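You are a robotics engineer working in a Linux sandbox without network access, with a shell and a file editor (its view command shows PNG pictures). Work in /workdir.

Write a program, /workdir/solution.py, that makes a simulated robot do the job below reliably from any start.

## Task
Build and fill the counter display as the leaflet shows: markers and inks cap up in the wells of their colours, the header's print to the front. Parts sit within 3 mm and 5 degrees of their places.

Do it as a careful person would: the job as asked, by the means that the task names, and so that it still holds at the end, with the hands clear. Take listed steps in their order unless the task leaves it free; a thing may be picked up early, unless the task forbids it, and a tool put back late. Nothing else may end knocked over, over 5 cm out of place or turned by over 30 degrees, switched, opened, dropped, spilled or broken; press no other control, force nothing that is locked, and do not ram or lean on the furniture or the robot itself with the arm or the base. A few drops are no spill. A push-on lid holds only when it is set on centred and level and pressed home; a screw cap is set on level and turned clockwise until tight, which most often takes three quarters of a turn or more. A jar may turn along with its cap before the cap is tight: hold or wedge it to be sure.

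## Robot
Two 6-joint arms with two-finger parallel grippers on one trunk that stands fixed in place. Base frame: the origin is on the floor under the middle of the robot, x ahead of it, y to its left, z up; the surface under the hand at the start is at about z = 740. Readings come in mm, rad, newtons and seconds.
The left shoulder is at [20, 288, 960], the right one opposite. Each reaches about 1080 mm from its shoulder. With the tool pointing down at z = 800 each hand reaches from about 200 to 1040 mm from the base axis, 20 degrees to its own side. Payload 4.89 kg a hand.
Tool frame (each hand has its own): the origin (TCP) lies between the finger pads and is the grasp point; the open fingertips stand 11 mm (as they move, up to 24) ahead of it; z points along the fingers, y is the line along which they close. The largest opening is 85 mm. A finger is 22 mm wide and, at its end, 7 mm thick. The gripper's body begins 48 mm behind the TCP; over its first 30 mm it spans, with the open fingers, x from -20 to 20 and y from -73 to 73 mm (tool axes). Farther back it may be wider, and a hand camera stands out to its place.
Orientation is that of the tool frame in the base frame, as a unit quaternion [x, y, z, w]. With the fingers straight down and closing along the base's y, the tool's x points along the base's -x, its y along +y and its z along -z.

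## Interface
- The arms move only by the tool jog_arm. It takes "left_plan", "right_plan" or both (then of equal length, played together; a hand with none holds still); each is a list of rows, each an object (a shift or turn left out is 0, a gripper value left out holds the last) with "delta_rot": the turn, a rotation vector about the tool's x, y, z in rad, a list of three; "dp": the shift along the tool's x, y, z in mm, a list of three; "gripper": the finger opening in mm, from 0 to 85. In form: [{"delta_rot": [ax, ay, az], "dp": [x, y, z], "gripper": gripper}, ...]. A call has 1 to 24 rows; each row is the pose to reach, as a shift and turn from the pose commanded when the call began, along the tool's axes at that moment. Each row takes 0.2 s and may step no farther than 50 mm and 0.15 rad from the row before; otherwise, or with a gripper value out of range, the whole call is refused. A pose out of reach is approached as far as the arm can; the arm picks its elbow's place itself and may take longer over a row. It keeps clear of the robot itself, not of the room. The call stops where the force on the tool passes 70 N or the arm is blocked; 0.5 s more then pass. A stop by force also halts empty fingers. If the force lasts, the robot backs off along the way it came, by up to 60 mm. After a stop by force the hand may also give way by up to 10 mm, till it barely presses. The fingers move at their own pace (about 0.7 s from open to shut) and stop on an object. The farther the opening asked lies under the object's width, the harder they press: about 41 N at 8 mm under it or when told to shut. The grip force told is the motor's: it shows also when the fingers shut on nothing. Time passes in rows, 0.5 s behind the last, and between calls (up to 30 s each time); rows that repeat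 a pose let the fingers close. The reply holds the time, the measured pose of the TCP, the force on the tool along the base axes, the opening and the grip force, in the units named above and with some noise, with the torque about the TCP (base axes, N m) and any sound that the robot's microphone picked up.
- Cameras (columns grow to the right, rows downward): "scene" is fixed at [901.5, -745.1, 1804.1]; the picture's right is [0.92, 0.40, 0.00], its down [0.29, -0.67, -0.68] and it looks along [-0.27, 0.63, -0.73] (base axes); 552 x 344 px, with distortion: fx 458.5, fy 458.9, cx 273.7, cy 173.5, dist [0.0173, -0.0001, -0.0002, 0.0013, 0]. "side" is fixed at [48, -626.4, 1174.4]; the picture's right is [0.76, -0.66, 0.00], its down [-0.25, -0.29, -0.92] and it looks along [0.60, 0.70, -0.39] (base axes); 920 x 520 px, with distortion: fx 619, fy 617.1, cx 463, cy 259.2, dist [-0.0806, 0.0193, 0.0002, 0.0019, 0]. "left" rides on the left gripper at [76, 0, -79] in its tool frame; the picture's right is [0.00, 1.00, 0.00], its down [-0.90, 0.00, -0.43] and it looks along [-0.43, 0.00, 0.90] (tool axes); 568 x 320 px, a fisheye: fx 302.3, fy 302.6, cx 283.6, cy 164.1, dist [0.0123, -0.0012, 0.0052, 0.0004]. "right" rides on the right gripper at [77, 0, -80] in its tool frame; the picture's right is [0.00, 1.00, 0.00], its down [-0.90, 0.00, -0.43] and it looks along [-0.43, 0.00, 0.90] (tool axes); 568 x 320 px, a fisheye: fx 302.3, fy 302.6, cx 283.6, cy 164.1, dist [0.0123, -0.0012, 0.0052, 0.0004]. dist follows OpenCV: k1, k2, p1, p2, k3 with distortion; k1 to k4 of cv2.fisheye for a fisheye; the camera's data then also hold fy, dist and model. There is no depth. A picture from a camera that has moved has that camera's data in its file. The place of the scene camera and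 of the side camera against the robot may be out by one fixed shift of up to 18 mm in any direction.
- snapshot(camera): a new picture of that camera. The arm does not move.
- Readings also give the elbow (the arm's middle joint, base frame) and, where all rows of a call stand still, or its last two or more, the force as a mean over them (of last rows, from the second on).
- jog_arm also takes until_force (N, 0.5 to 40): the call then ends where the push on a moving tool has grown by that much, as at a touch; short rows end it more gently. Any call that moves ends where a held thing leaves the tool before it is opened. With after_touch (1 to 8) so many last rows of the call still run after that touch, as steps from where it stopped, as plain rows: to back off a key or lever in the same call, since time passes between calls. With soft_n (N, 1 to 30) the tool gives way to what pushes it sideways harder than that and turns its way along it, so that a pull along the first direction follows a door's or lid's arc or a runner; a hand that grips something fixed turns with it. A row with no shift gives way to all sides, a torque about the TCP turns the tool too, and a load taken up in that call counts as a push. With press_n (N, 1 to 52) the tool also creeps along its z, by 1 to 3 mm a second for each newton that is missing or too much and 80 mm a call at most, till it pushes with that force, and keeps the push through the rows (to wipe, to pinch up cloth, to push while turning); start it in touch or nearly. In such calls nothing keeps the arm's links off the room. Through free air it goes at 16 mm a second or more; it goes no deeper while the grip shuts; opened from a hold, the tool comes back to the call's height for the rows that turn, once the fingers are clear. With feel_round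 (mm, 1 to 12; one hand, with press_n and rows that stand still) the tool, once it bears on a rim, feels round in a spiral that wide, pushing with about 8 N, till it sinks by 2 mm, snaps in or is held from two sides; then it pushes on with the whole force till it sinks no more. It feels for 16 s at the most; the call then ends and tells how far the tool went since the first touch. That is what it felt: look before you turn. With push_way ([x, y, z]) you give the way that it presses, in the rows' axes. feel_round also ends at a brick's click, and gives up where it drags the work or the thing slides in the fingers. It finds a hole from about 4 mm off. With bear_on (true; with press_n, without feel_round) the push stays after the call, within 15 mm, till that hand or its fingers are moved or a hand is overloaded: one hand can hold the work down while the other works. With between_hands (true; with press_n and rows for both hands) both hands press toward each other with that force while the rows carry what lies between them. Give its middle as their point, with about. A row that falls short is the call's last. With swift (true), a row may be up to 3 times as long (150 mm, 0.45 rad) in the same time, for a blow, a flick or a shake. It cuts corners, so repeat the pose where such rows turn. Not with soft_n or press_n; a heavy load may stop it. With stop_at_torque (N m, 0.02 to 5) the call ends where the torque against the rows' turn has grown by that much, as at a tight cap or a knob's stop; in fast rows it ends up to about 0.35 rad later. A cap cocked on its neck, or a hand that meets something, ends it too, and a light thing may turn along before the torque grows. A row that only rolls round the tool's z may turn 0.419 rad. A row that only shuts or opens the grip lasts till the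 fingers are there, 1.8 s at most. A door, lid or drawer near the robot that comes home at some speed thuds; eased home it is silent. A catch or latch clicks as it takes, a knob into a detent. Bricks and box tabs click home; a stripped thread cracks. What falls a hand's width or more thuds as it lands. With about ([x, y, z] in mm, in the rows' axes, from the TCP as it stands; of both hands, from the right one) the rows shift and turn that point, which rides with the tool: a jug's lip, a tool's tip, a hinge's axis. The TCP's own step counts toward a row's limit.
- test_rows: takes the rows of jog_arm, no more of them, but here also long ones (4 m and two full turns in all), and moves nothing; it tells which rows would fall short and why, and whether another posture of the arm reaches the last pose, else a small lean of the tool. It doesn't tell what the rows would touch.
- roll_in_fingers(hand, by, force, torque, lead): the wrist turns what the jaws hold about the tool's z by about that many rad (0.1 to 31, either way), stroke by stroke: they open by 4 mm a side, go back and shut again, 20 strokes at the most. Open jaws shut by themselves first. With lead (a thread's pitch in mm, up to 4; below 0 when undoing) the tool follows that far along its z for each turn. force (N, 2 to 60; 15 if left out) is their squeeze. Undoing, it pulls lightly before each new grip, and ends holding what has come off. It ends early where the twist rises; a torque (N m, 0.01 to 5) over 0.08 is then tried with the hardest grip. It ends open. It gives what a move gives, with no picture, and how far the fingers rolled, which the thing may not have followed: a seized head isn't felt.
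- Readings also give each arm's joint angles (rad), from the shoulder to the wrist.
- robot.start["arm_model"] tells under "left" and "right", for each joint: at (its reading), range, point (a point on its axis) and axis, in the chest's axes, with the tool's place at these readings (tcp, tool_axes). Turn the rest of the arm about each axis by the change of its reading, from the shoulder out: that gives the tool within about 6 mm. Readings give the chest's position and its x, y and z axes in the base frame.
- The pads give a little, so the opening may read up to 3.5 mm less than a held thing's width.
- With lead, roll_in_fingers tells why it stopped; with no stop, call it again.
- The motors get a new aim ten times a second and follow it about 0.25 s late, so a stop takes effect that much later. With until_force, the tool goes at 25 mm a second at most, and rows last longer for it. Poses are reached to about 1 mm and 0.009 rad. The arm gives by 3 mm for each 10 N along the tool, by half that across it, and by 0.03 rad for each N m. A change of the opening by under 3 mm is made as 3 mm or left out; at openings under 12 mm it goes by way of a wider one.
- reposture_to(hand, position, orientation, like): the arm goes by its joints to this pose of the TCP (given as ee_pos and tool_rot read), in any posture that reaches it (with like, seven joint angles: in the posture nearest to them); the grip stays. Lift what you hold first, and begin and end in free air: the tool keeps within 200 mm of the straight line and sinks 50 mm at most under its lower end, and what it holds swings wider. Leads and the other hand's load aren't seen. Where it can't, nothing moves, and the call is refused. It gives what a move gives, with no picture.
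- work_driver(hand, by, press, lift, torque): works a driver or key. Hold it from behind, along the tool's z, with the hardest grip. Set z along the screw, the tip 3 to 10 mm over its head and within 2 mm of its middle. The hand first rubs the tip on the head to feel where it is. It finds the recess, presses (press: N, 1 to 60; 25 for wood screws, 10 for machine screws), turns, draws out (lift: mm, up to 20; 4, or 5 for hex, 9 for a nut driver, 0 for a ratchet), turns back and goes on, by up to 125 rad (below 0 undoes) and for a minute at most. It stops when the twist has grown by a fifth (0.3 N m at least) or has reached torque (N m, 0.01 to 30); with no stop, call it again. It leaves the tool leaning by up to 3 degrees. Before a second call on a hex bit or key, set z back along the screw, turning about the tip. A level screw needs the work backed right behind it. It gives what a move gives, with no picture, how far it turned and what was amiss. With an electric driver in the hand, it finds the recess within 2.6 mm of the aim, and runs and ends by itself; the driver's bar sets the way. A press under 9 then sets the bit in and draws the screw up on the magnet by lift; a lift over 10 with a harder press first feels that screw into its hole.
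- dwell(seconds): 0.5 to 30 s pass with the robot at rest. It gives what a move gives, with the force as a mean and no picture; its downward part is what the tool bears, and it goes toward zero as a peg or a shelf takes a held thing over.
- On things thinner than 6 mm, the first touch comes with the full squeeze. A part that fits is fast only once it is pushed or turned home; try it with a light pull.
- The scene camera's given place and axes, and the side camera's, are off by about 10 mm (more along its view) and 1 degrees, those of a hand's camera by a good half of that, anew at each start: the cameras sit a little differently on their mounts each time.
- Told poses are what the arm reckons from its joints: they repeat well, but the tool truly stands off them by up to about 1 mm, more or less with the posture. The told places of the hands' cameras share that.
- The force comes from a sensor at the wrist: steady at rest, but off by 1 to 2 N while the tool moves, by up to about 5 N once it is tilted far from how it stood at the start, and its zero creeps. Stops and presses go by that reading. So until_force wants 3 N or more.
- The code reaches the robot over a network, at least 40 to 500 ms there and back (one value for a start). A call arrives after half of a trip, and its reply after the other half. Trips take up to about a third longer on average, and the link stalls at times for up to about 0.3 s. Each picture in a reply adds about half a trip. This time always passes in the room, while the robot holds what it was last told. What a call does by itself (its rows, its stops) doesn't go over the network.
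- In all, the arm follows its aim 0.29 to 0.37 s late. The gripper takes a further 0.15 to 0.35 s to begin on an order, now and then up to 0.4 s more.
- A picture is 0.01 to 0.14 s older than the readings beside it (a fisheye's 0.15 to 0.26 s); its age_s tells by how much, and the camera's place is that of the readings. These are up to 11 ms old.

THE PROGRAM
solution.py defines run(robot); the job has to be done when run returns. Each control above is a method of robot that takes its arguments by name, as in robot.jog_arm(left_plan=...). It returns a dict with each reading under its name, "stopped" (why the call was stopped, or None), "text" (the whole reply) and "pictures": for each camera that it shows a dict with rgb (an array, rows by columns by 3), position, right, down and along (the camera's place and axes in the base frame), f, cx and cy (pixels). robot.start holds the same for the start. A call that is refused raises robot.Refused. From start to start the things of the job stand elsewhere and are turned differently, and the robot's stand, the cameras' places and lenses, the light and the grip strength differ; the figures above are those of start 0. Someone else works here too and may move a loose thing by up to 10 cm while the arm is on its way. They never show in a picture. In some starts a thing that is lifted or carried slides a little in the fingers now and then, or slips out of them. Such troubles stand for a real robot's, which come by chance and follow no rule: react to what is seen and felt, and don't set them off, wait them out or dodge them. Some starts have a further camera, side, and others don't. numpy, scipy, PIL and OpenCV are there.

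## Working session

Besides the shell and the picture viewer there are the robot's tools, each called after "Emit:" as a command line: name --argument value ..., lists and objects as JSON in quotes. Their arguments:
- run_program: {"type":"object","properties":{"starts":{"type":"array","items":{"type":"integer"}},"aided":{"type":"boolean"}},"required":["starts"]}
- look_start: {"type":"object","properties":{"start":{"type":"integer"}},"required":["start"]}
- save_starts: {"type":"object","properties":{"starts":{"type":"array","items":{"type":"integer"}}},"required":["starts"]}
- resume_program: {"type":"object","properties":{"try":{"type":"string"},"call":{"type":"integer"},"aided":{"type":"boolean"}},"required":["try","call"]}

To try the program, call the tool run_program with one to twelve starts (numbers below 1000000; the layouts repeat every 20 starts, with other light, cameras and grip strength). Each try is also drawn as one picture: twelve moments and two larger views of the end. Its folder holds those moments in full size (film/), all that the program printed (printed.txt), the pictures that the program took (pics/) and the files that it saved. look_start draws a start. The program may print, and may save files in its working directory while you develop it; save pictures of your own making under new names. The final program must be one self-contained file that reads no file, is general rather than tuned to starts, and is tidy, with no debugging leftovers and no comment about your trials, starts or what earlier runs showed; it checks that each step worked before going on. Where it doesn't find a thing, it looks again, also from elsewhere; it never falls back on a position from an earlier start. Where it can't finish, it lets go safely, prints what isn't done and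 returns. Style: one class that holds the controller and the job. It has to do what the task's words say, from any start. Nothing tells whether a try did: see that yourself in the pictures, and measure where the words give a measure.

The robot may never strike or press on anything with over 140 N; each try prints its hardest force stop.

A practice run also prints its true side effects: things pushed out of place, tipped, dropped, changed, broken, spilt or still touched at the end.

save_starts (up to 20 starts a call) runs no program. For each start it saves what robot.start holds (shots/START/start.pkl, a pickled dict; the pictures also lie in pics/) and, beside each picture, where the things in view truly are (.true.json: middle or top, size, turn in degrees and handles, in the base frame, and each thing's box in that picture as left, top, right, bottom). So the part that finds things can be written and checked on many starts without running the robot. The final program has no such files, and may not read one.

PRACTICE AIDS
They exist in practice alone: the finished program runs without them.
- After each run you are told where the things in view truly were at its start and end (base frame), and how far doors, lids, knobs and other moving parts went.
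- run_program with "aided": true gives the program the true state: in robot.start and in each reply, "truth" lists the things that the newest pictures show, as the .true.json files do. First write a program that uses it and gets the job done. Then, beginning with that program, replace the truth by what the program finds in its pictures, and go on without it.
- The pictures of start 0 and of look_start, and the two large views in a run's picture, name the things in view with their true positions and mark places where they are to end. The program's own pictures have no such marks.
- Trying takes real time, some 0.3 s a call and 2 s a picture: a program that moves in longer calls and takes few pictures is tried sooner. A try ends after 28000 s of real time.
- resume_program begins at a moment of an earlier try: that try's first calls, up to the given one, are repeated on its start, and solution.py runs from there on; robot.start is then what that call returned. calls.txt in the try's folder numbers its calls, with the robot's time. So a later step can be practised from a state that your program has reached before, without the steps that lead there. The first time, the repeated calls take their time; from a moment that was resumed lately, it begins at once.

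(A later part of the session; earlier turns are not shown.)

View /workdir/m.png

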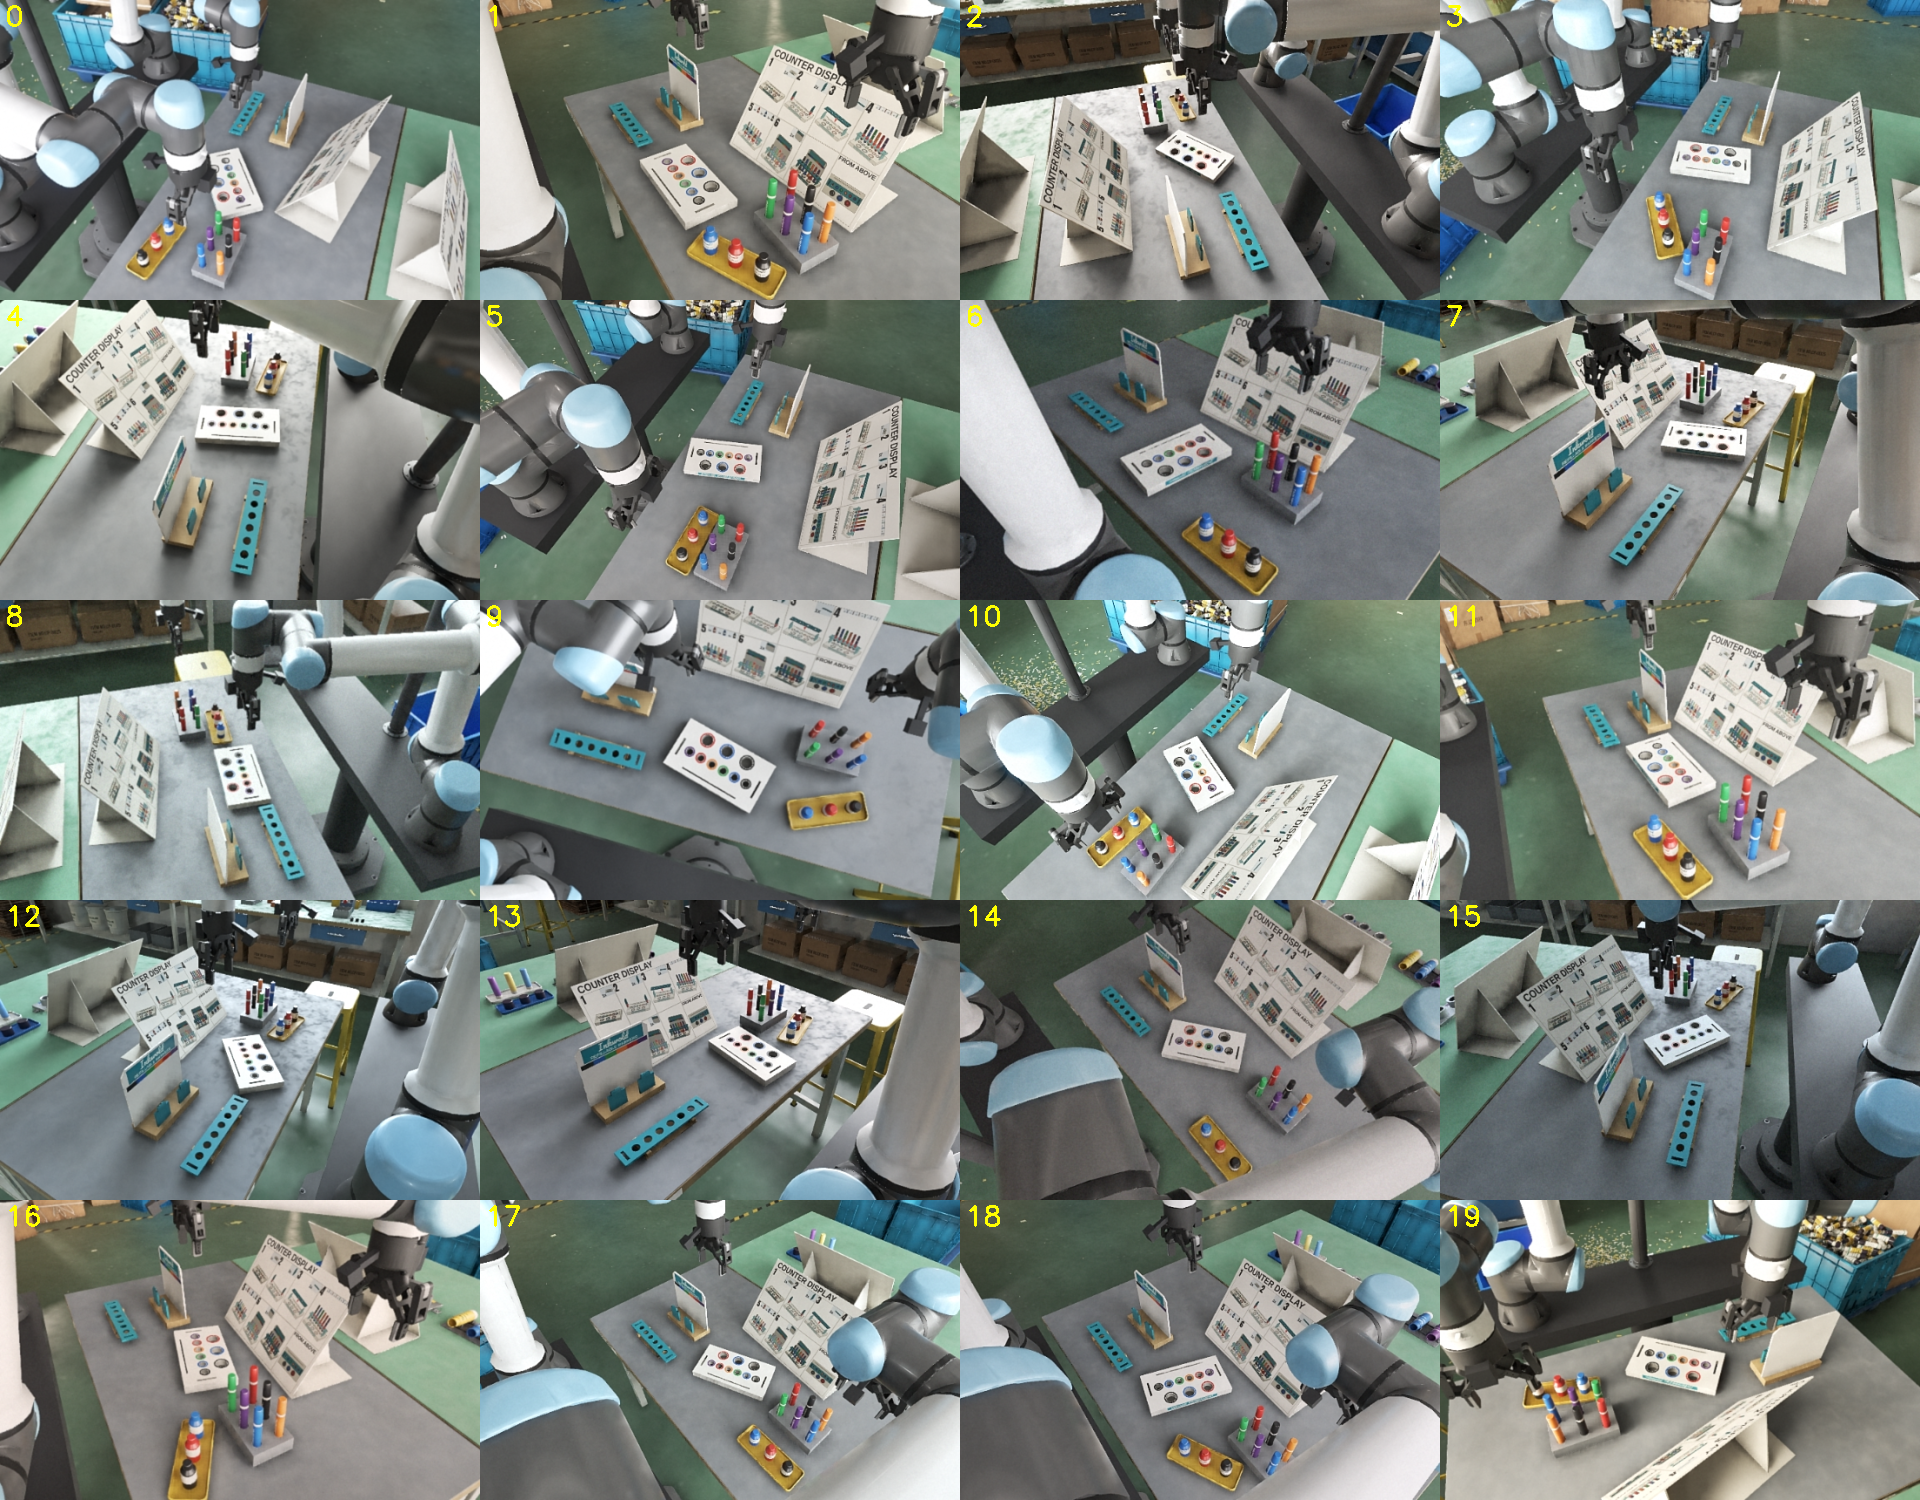

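```bash
cd /workdir; cat > solution.py <<'E'
import numpy as np, cv2, pickle
from scipy.spatial.transform import Rotation as Rot
def down(yaw):
    return Rot.from_euler('z',yaw,degrees=True).as_matrix()@np.diag([-1.,1,-1])
class C:
    def __init__(s,robot):
        s.r=robot; s.st=robot.start
        s.p={h:np.array(s.st[h+'_ee_pos']) for h in('left','right')}
        s.R={h:Rot.from_quat(s.st[h+'_tool_rot']).as_matrix() for h in('left','right')}
        s.n=0
    def move(s,h,p,R=None,g=None,**kw):
        p=np.array(p,float); R=s.R[h] if R is None else R
        dp=s.R[h].T@(p-s.p[h]); dr=Rot.from_matrix(s.R[h].T@R).as_rotvec()
        n=int(max(np.linalg.norm(dp)/40,np.linalg.norm(dr)/0.14,0))+1
        rows=[dict(dp=list(dp*(i+1)/n),delta_rot=list(dr*(i+1)/n)) for i in range(n)]
        rows.append(dict(rows[-1]))
        if g is not None:
            for r in rows: r['gripper']=g
        s.st=s.r.jog_arm(**{h+'_plan':rows},**kw)
        s.p[h]=p; s.R[h]=R
        print(h,p.round(1),s.st[h+'_ee_pos'],s.st['stopped'],list(s.st.get('pictures',{})))
        return s.st
    def snap(s,c,name):
        r=s.r.snapshot(camera=c)
        pickle.dump(r,open(f'{name}.pkl','wb'))
        return r
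    def aim(s,h,target,dist,yaw,elev):
        # camera looks at target from dist with given heading and depression
        a=np.array([np.cos(np.radians(yaw))*np.cos(np.radians(elev)),np.sin(np.radians(yaw))*np.cos(np.radians(elev)),-np.sin(np.radians(elev))])
        r=np.array([np.sin(np.radians(yaw)),-np.cos(np.radians(yaw)),0])
        d=np.cross(a,r)
        Ct=np.array([[0,1,0],[-.903,0,-.43],[-.43,0,.903]]).T
        best=None
        W=np.array([-r,-d,a]).T
        R=Rot.from_matrix(W@Ct.T).as_matrix()
        p=np.array(target)-a*dist-R@np.array([76,0,-79.])
        return s.move(h,p,R)
def run(robot):
    c=C(robot)
    T={t['name']:t for t in robot.start['truth']} if isinstance(robot.start['truth'],list) else robot.start['truth']
    print(T)
    L=T['leaflet']; yaw=L['yaw']+90
    u=np.array([np.cos(np.radians(yaw)),np.sin(np.radians(yaw)),0]); v=np.array([-u[1],u[0],0])
    cen=np.array(L['centre'])
    c.move('right',[450,-450,1100])
    c.aim('left',cen-u*20,330,yaw,35)
    print(c.st['text'])
    c.snap('left','leaf')
    for i,(a,z) in enumerate([(140,50),(50,50),(-50,50),(-140,50),(-140,-50),(-50,-50),(50,-50),(140,-50)]):
        c.aim('left',cen-u*20+v*a+np.array([0,0,z])+u*z*0.5,190,yaw,40)
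        c.snap('left',f'leaf{i}')
    c.aim('left',cen-u*20,330,yaw,35)
E
```

```text
(no output)
```

Emit:
run_program --starts '[0]' --aided true

```text
start 0: the program ran to its end; ended at 21 s after 20 calls; force stops 0; side effects: none; picture: runs/002_start0/film.png
truly, at the start (base frame, mm): white display base middle [553.0, 16.0, 752.0], turned -49.0 degrees; teal side cheek middle [620.0, 395.0, 783.0], turned -90.0 degrees; teal side cheek middle [620.0, 305.0, 783.0], turned -90.0 degrees; printed header board middle [668.0, 350.0, 844.0], turned -90.0 degrees; teal marker bridge middle [480.0, 355.0, 759.0], turned -90.0 degrees; black refill marker middle [663.0, -240.0, 811.0], turned -90.0 degrees; blue refill marker middle [608.0, -295.0, 811.0], turned -90.0 degrees; green refill marker middle [608.0, -185.0, 811.0], turned -90.0 degrees; orange refill marker middle [663.0, -295.0, 811.0], turned -90.0 degrees; red refill marker middle [663.0, -185.0, 811.0], turned -90.0 degrees; purple refill marker middle [608.0, -240.0, 811.0], turned -90.0 degrees; black ink refill middle [445.0, -343.0, 777.0], turned -97.0 degrees; blue ink refill middle [460.0, -224.0, 777.0], turned -97.0 degrees; red ink refill middle [452.0, -284.0, 777.0], turned -97.0 degrees; leaflet middle [863.0, 157.0, 873.0], turned -101.0 degrees; ink bottle tray middle [452.0, -284.0, 746.0], turned -97.0 degrees
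truly, at the end (base frame, mm): white display base middle [553.0, 16.0, 752.0], turned -49.0 degrees; teal side cheek middle [620.0, 395.0, 783.0], turned -90.0 degrees; teal side cheek middle [620.0, 305.0, 783.0], turned -90.0 degrees; printed header board middle [668.0, 350.0, 844.0], turned -90.0 degrees; teal marker bridge middle [480.0, 355.0, 759.0], turned -90.0 degrees; black refill marker middle [663.0, -240.0, 811.0], turned -90.0 degrees; blue refill marker middle [608.0, -295.0, 811.0], turned -90.0 degrees; green refill marker middle [608.0, -185.0, 811.0], turned -90.0 degrees; orange refill marker middle [663.0, -295.0, 811.0], turned -90.0 degrees; red refill marker middle [663.0, -185.0, 811.0], turned -90.0 degrees; purple refill marker middle [608.0, -240.0, 811.0], turned -90.0 degrees; black ink refill middle [445.0, -343.0, 777.0], turned -97.0 degrees; blue ink refill middle [460.0, -224.0, 777.0], turned -97.0 degrees; red ink refill middle [452.0, -284.0, 777.0], turned -97.0 degrees; leaflet middle [863.0, 157.0, 873.0], turned -101.0 degrees; ink bottle tray middle [452.0, -284.0, 746.0], turned -97.0 degrees
663.0, -185.0, 811.0], 'size': [19.0, 19.0, 135.0], 'yaw': -90.0, 'tilt': 0, 'foot_top_z': [744.0, 879.0]}, 'purple refill marker': {'name': 'purple refill marker', 'centre': [608.0, -240.0, 811.0], 'size': [19.0, 19.0, 135.0], 'yaw': -90.0, 'tilt': 0, 'foot_top_z': [744.0, 879.0]}, 'black ink refill': {'name': 'black ink refill', 'centre': [445.0, -343.0, 777.0], 'size': [30.0, 30.0, 67.0], 'yaw': -97.0, 'tilt': 0, 'foot_top_z': [744.0, 811.0]}, 'blue ink refill': {'name': 'blue ink refill', 'centre': [460.0, -224.0, 777.0], 'size': [30.0, 30.0, 67.0], 'yaw': -97.0, 'tilt': 0, 'foot_top_z': [744.0, 811.0]}, 'red ink refill': {'name':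 'red ink refill', 'centre': [452.0, -284.0, 777.0], 'size': [30.0, 30.0, 67.0], 'yaw': -97.0, 'tilt': 0, 'foot_top_z': [744.0, 811.0]}, 'leaflet': {'name': 'leaflet', 'centre': [863.0, 157.0, 873.0], 'size': [420.0, 193.0, 265.0], 'yaw': -101.0, 'tilt': 0, 'foot_top_z': [740.0, 1005.0]}, 'ink bottle tray': {'name': 'ink bottle tray', 'centre': [452.0, -284.0, 746.0], 'size': [200.0, 75.0, 12.0], 'yaw': -97.0, 'tilt': 0, 'foot_top_z': [740.0, 752.0]}}
right [ 450. -450. 1100.] [450.2, -450.0, 1099.6] None []
left [ 681.2  192.3 1031. ] [680.9, 192.8, 1031.1] None []
time_s: 4.0
left_ee_pos: [680.9, 192.8, 1031.1]
left_tool_rot: [0.092, 0.962, -0.025, 0.254]
left_contact_force: [-1.1, 0.2, 1.2]
left_moment: [-0.01, -0.04, 0.0]
left_opening: 85.1
left_finger_force: 0.1
left_joint angles: [0.136, 0.22, 0.0, 1.834, 2.571, 1.543, -0.047]
left_elbow: [151.0, 399.9, 1374.9]
right_ee_pos: [450.1, -450.0, 1099.6]
right_tool_rot: [-0.001, 1.0, 0.0, 0.0]
right_contact_force: [0.5, 0.6, 0.3]
right_moment: [-0.08, 0.07, 0.01]
right_opening: 85.1
right_finger_force: 0.0
right_joint angles: [-0.426, -0.295, 0.0, 1.929, 1.634, 1.571, -0.428]
right_elbow: [-50.0, -362.0, 1366.8]
left joints allow a turn about the tool's z of: [2.967, -2.967]
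chest position: [-0.0, -0.2, 959.8]
chest axes: [[1.0, 0.0, 0.0], [0.0, 1.0, 0.0], [0.0, 0.0, 1.0]]
left [ 851.8  301.8 1004.8] [852.1, 301.1, 1004.6] None []
left [ 834.6  213.4 1004.8] [835.3, 213.5, 1004.2] None []
left [ 815.6  115.3 1004.8] [816.2, 114.7, 1004.7] None []
left [ 798.4   26.9 1004.8] [798.7, 26.4, 1004.9] None []
left [749.3  36.5 904.8] [749.6, 36.2, 905.1] None []
left [766.5 124.8 904.8] [766.7, 124.3, 905.3] None []
left [785.6 223.  904.8] [785.6, 222.6, 904.8] None []
left [802.7 311.3 904.8] [803.1, 311.3, 904.6] None []
left [ 681.2  192.3 1031. ] [681.3, 192.1, 1030.8] None []
```

```bash
cd /workdir; ls runs/002_start0 runs/002_start0/*/; cat runs/002_start0/calls.txt | head; python3 -c "
import cv2, numpy as np,glob
fs=sorted(glob.glob('runs/002_start0/pics/*left.png'));print(fs)
ims=[cv2.imread(f)[::-1,::-1] for f in fs]
cv2.imwrite('m.png',cv2.resize(ims[-9],None,fx=3,fy=3,interpolation=cv2.INTER_CUBIC))
ims=[cv2.resize(i,None,fx=1.7,fy=1.7,interpolation=cv2.INTER_CUBIC) for i in ims[-8:]]
cv2.imwrite('m2.png',np.vstack([np.hstack(ims[i*2:i*2+2]) for i in range(4)]))
"
```

```text
runs/002_start0:
calls.txt
film
film.png
leaf.pkl
leaf0.pkl
leaf1.pkl
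leaf2.pkl
leaf3.pkl
leaf4.pkl
leaf5.pkl
leaf6.pkl
leaf7.pkl
pics
printed.txt
solution.py

runs/002_start0/film/:
00_0s.png
01_0s.png
02_6s.png
03_6s.png
04_6s.png
05_12s.png
06_12s.png
07_17s.png
08_17s.png
09_17s.png
10_21s.png
11_21s.png

runs/002_start0/pics/:
000_left.json
000_left.png
000_right.json
000_right.png
000_scene.json
000_scene.png
000_side.json
000_side.png
003_left.json
003_left.png
006_left.json
006_left.png
008_left.json
008_left.png
010_left.json
010_left.png
013_left.json
013_left.png
015_left.json
015_left.png
017_left.json
017_left.png
020_left.json
020_left.png
022_left.json
022_left.png
1 2.2 s jog_arm
2 4.0 s jog_arm
3 4.1 s snapshot
4 6.3 s jog_arm
5 6.5 s snapshot
6 8.1 s jog_arm
7 8.2 s snapshot
8 9.8 s jog_arm
9 10.0 s snapshot
10 11.7 s jog_arm
['runs/002_start0/pics/000_left.png', 'runs/002_start0/pics/003_left.png', 'runs/002_start0/pics/006_left.png', 'runs/002_start0/pics/008_left.png', 'runs/002_start0/pics/010_left.png', 'runs/002_start0/pics/013_left.png', 'runs/002_start0/pics/015_left.png', 'runs/002_start0/pics/017_left.png', 'runs/002_start0/pics/020_left.png', 'runs/002_start0/pics/022_left.png']
```

View /workdir/m.png

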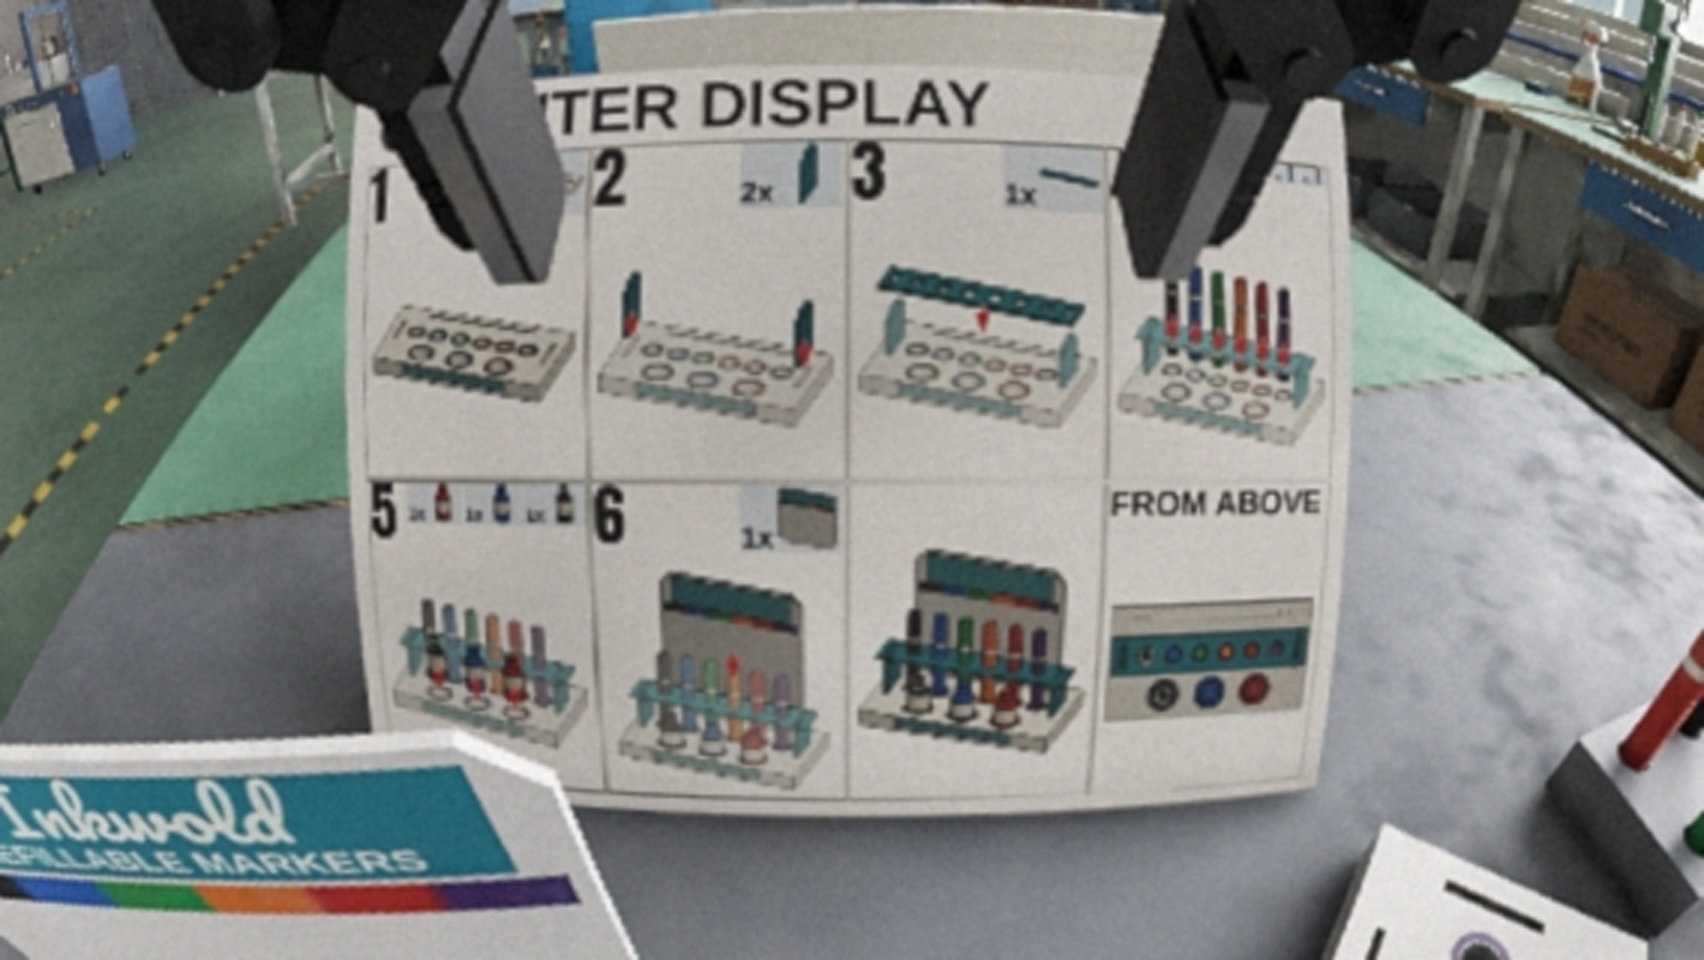

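View /workdir/m2.png

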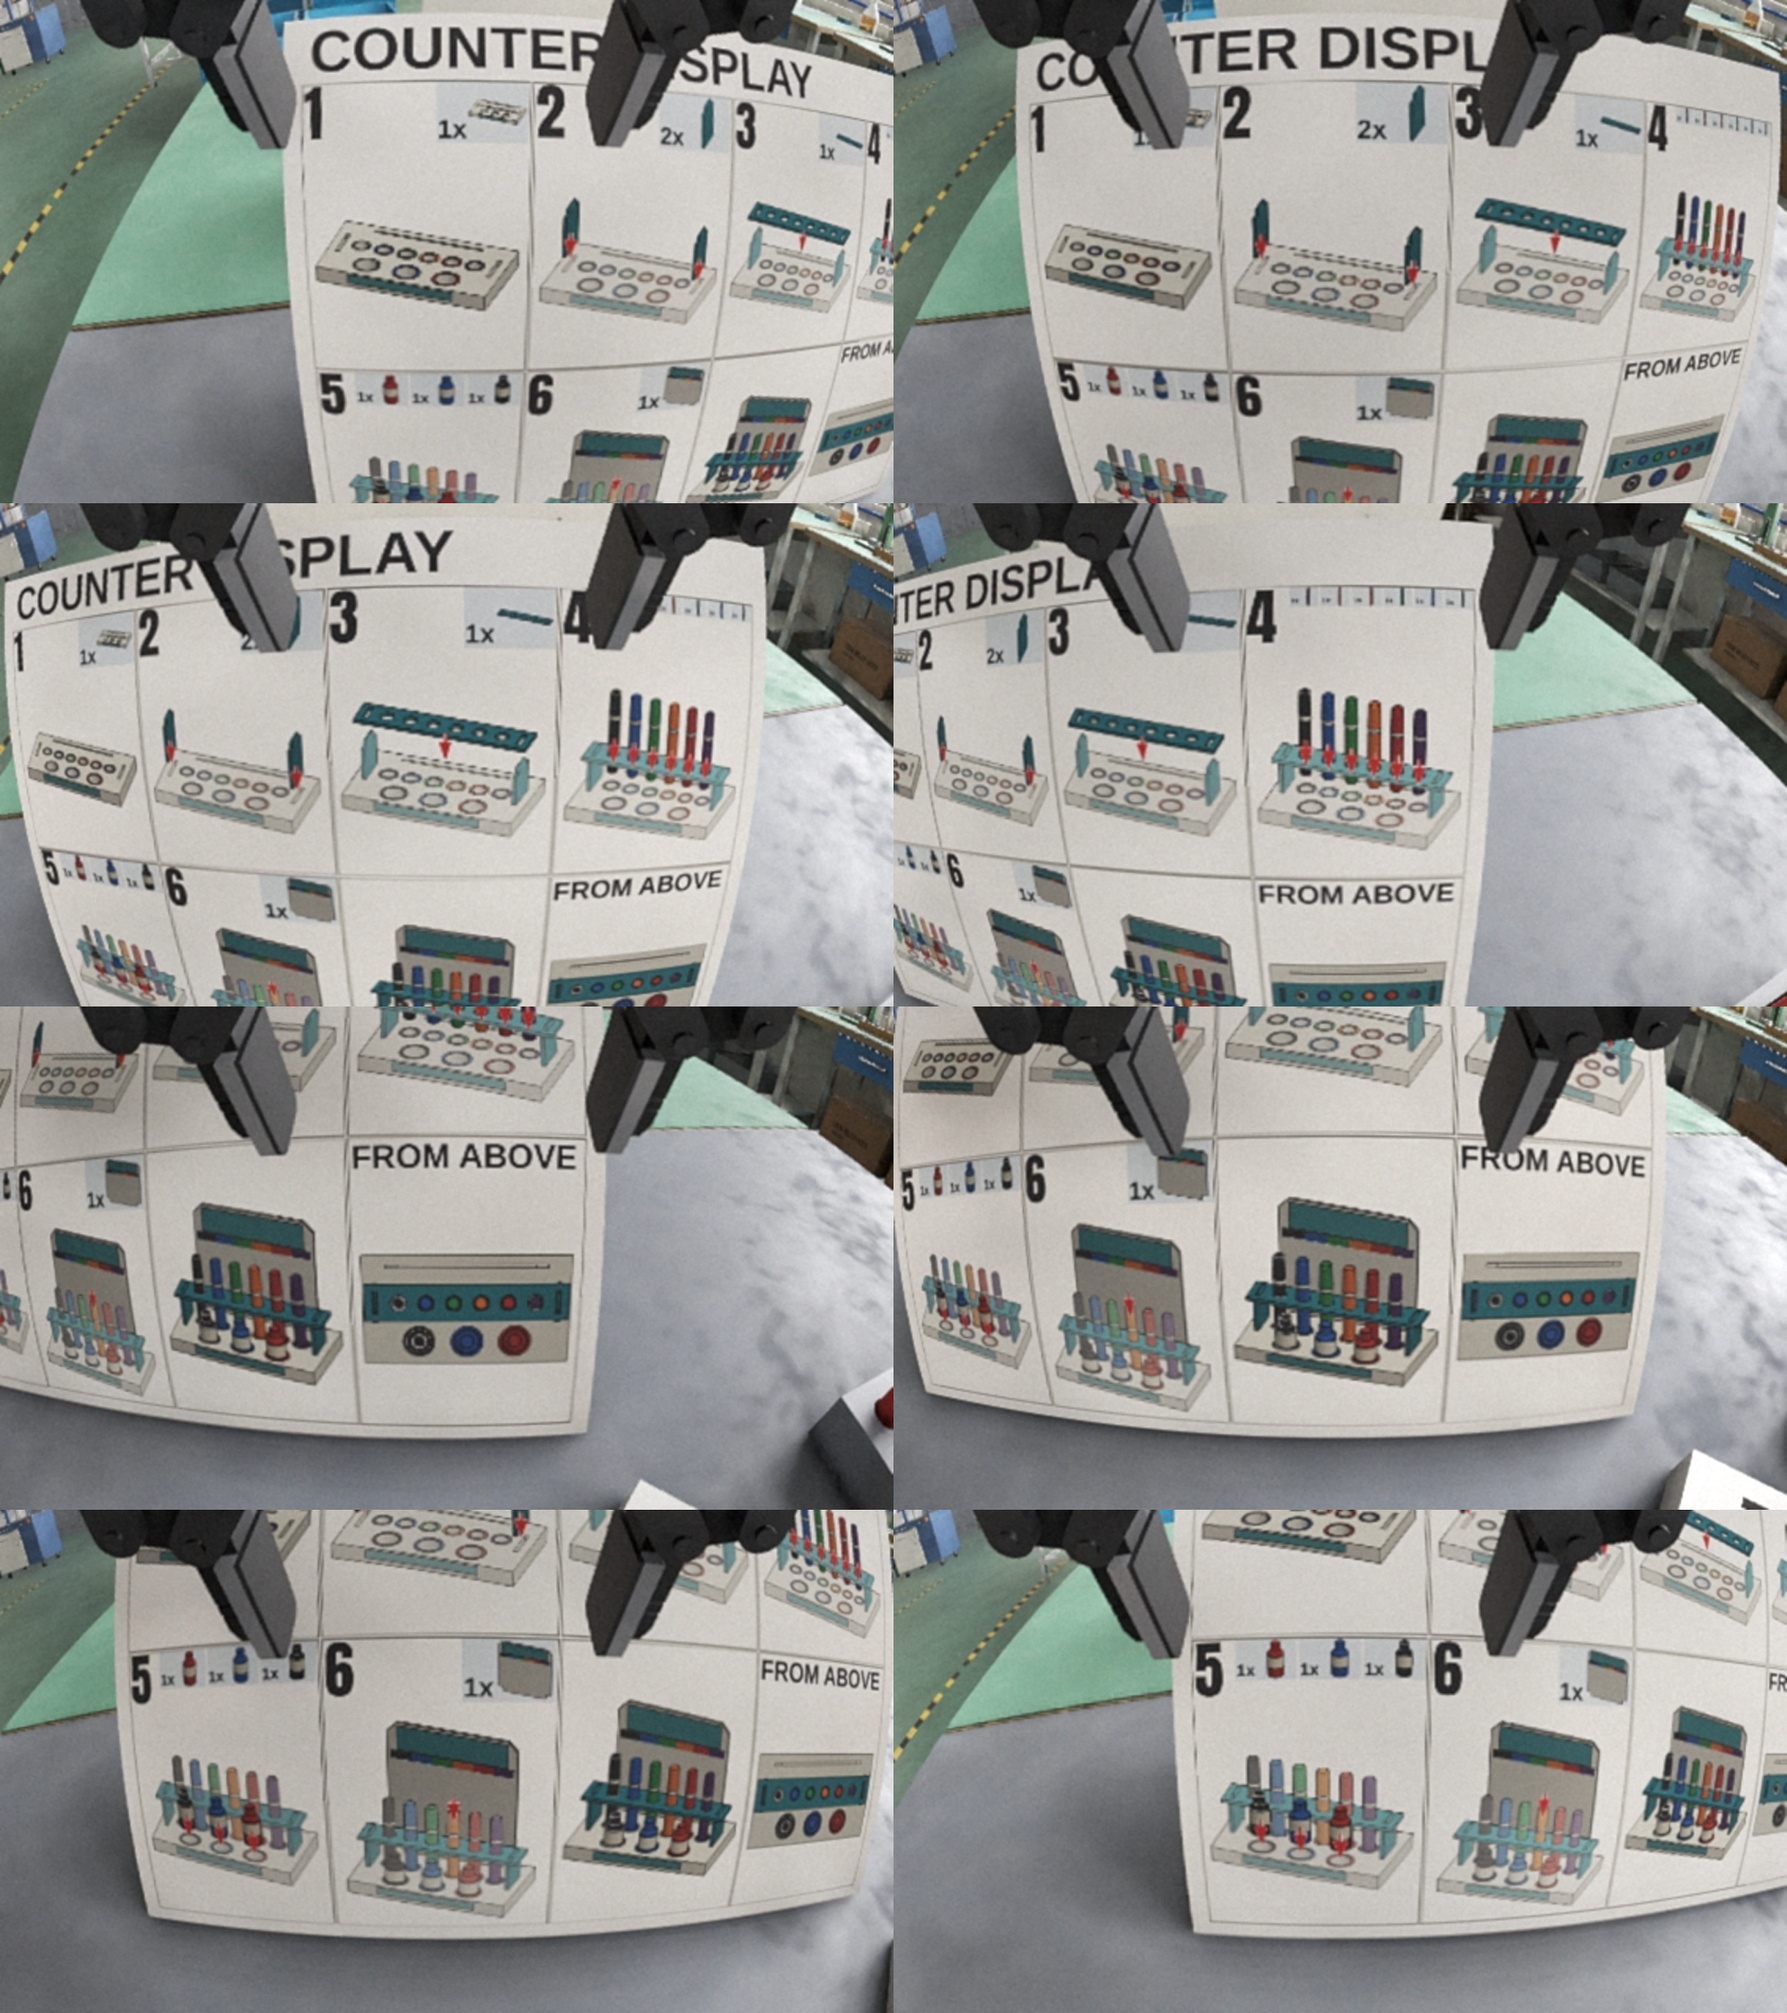

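```bash
cd /workdir; python3 - <<'E'
s=open('solution.py').read()
s=s[:s.index('def run(robot)')]
s=s.replace("        print(h,p.round(1),s.st[h+'_ee_pos'],s.st['stopped'],list(s.st.get('pictures',{})))\n","        if s.st['stopped'] or np.linalg.norm(p-s.st[h+'_ee_pos'])>3: print(h,p.round(1),s.st[h+'_ee_pos'],s.st['stopped'])\n")
s=s.replace("""        r=s.r.snapshot(camera=c)
""","""        s.r.dwell(seconds=0.5)
        r=s.r.snapshot(camera=c)
""")
open('explore_base.py','w').write(s)
s+='''
def run(robot):
    c=C(robot)
    B=np.array([553,16,764.])
    c.move('right',[450,-480,1100])
    i=0
    for yaw in [0,-45,-90,-130,-90,0,45,90]:
        c.aim('left',B,260,yaw,70); c.snap('left',f'b{i}'); i+=1
    c.aim('left',B,260,41,89);c.snap('left',f'b{i}'); i+=1
    u=np.array([np.cos(np.radians(-49)),np.sin(np.radians(-49)),0]); v=np.array([-u[1],u[0],0])
    for a,b in [(-90,0),(0,-20),(90,0),(0,40)]:
        c.aim('left',B+u*a+v*b,140,41,88);c.snap('left',f'b{i}'); i+=1
    c.aim('left',B-v*30,170,41,50);c.snap('left',f'b{i}'); i+=1
    c.aim('left',B,300,0,70)
    G=np.array([480,355,762.])
    c.aim('left',G,260,0,80);c.snap('left','g0')
    c.aim('left',G+[0,90,0],140,0,85);c.snap('left','g1')
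    c.aim('left',G+[0,-90,0],140,0,85);c.snap('left','g2')
    c.aim('left',G,200,0,35);c.snap('left','g3')
    K=np.array([620,350,790.])
    c.aim('left',K,200,0,30);c.snap('left','k0')
    c.aim('left',K+[0,-45,0],170,0,25);c.snap('left','k1')
    c.aim('left',K+[30,0,60],330,0,30);c.snap('left','k2')
    c.aim('left',K+[30,0,60],330,0,65);c.snap('left','k3')
    c.aim('left',K+[20,0,0],330,0,88);c.snap('left','k4')
    c.move('left',[500,350,1100],down(0))
    M=np.array([635,-240,820.])
    c.aim('right',M,260,0,70);c.snap('right','m0')
    c.aim('right',M,260,0,35);c.snap('right','m1')
    c.aim('right',M,260,0,89);c.snap('right','m2')
    I=np.array([452,-284,780.])
    c.aim('right',I,200,0,80);c.snap('right','i0')
    c.aim('right',I,200,0,40);c.snap('right','i1')
    c.move('right',[450,-300,1100],down(0))
    c.move('left',[500,450,1100],down(0))
    i=0
    for yaw in [0,45,90,130,90,0,-45,-90]:
        c.aim('right',B,260,yaw,70); c.snap('right',f'rb{i}'); i+=1
    for g in [85,40,20,6,0]:
        c.move('right',c.p['right'],g=g);c.snap('right',f'rf{g}')
'''
open('solution.py','w').write(s)
E
```

```text
(no output)
```

Emit:
run_program --starts '[0]' --aided true

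```text
start 0: the program ran to its end; ended at 148 s after 128 calls; force stops 0; side effects: none; picture: runs/003_start0/film.png
truly, at the start (base frame, mm): white display base middle [553.0, 16.0, 752.0], turned -49.0 degrees; teal side cheek middle [620.0, 395.0, 783.0], turned -90.0 degrees; teal side cheek middle [620.0, 305.0, 783.0], turned -90.0 degrees; printed header board middle [668.0, 350.0, 844.0], turned -90.0 degrees; teal marker bridge middle [480.0, 355.0, 759.0], turned -90.0 degrees; black refill marker middle [663.0, -240.0, 811.0], turned -90.0 degrees; blue refill marker middle [608.0, -295.0, 811.0], turned -90.0 degrees; green refill marker middle [608.0, -185.0, 811.0], turned -90.0 degrees; orange refill marker middle [663.0, -295.0, 811.0], turned -90.0 degrees; red refill marker middle [663.0, -185.0, 811.0], turned -90.0 degrees; purple refill marker middle [608.0, -240.0, 811.0], turned -90.0 degrees; black ink refill middle [445.0, -343.0, 777.0], turned -97.0 degrees; blue ink refill middle [460.0, -224.0, 777.0], turned -97.0 degrees; red ink refill middle [452.0, -284.0, 777.0], turned -97.0 degrees; leaflet middle [863.0, 157.0, 873.0], turned -101.0 degrees; ink bottle tray middle [452.0, -284.0, 746.0], turned -97.0 degrees
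truly, at the end (base frame, mm): white display base middle [553.0, 16.0, 752.0], turned -49.0 degrees; teal side cheek middle [620.0, 395.0, 783.0], turned -90.0 degrees; teal side cheek middle [620.0, 305.0, 783.0], turned -90.0 degrees; printed header board middle [668.0, 350.0, 844.0], turned -90.0 degrees; teal marker bridge middle [480.0, 355.0, 759.0], turned -90.0 degrees; black refill marker middle [663.0, -240.0, 811.0], turned -90.0 degrees; blue refill marker middle [608.0, -295.0, 811.0], turned -90.0 degrees; green refill marker middle [608.0, -185.0, 811.0], turned -90.0 degrees; orange refill marker middle [663.0, -295.0, 811.0], turned -90.0 degrees; red refill marker middle [663.0, -185.0, 811.0], turned -90.0 degrees; purple refill marker middle [608.0, -240.0, 811.0], turned -90.0 degrees; black ink refill middle [445.0, -343.0, 777.0], turned -97.0 degrees; blue ink refill middle [460.0, -224.0, 777.0], turned -97.0 degrees; red ink refill middle [452.0, -284.0, 777.0], turned -97.0 degrees; leaflet middle [863.0, 157.0, 873.0], turned -101.0 degrees; ink bottle tray middle [452.0, -284.0, 746.0], turned -97.0 degrees
left [421.2 355.  845.4] [427.1, 349.6, 842.3] None
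left [554.2 350.  868. ] [561.3, 343.8, 857.6] None
left [574.8 305.  849.3] [580.7, 299.3, 838.4] None
left [471.6 350.  993. ] [486.3, 343.7, 987.0] None
left [ 585.9  350.  1069.5] [603.9, 344.1, 1057.4] None
left [ 666.7  350.  1017.1] [681.6, 343.8, 1000.3] None
left [ 500.  350. 1100.] [519.6, 344.3, 1092.6] None
left [ 500.  450. 1100.] [519.8, 444.6, 1092.7] None
```

```bash
cd /workdir; cat > mont.py <<'E'
import sys,pickle,cv2,numpy as np
def load(f):
    if f.endswith('.png'): return cv2.imread(f)
    r=pickle.load(open(f,'rb')); p=list(r['pictures'].values())[0]; return p['rgb'][:,:,::-1].copy()
def mont(fs,cols,sc,flip=True,out='m.png'):
    ims=[]
    for f in fs:
        im=load(f)
        if flip: im=im[::-1,::-1].copy()
        im=cv2.resize(im,None,fx=sc,fy=sc,interpolation=cv2.INTER_CUBIC if sc>1 else cv2.INTER_AREA)
        cv2.putText(im,f.split('/')[-1][:-4],(5,20),0,0.6,(0,255,255),2); ims.append(im)
    while len(ims)%cols: ims.append(ims[0]*0)
    cv2.imwrite(out,np.vstack([np.hstack(ims[i:i+cols]) for i in range(0,len(ims),cols)]))
if __name__=='__main__':
    mont(sys.argv[3:],int(sys.argv[1]),float(sys.argv[2]))
E
cd runs/003_start0; python3 ../../mont.py 2 1.4 b8.pkl b9.pkl b10.pkl b13.pkl g1.pkl g3.pkl; mv m.png ../../m.png;  python3 ../../mont.py 2 1.4 k0.pkl k1.pkl k3.pkl m1.pkl m2.pkl i1.pkl; mv m.png ../../m2.png
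```

```text
(no output)
```

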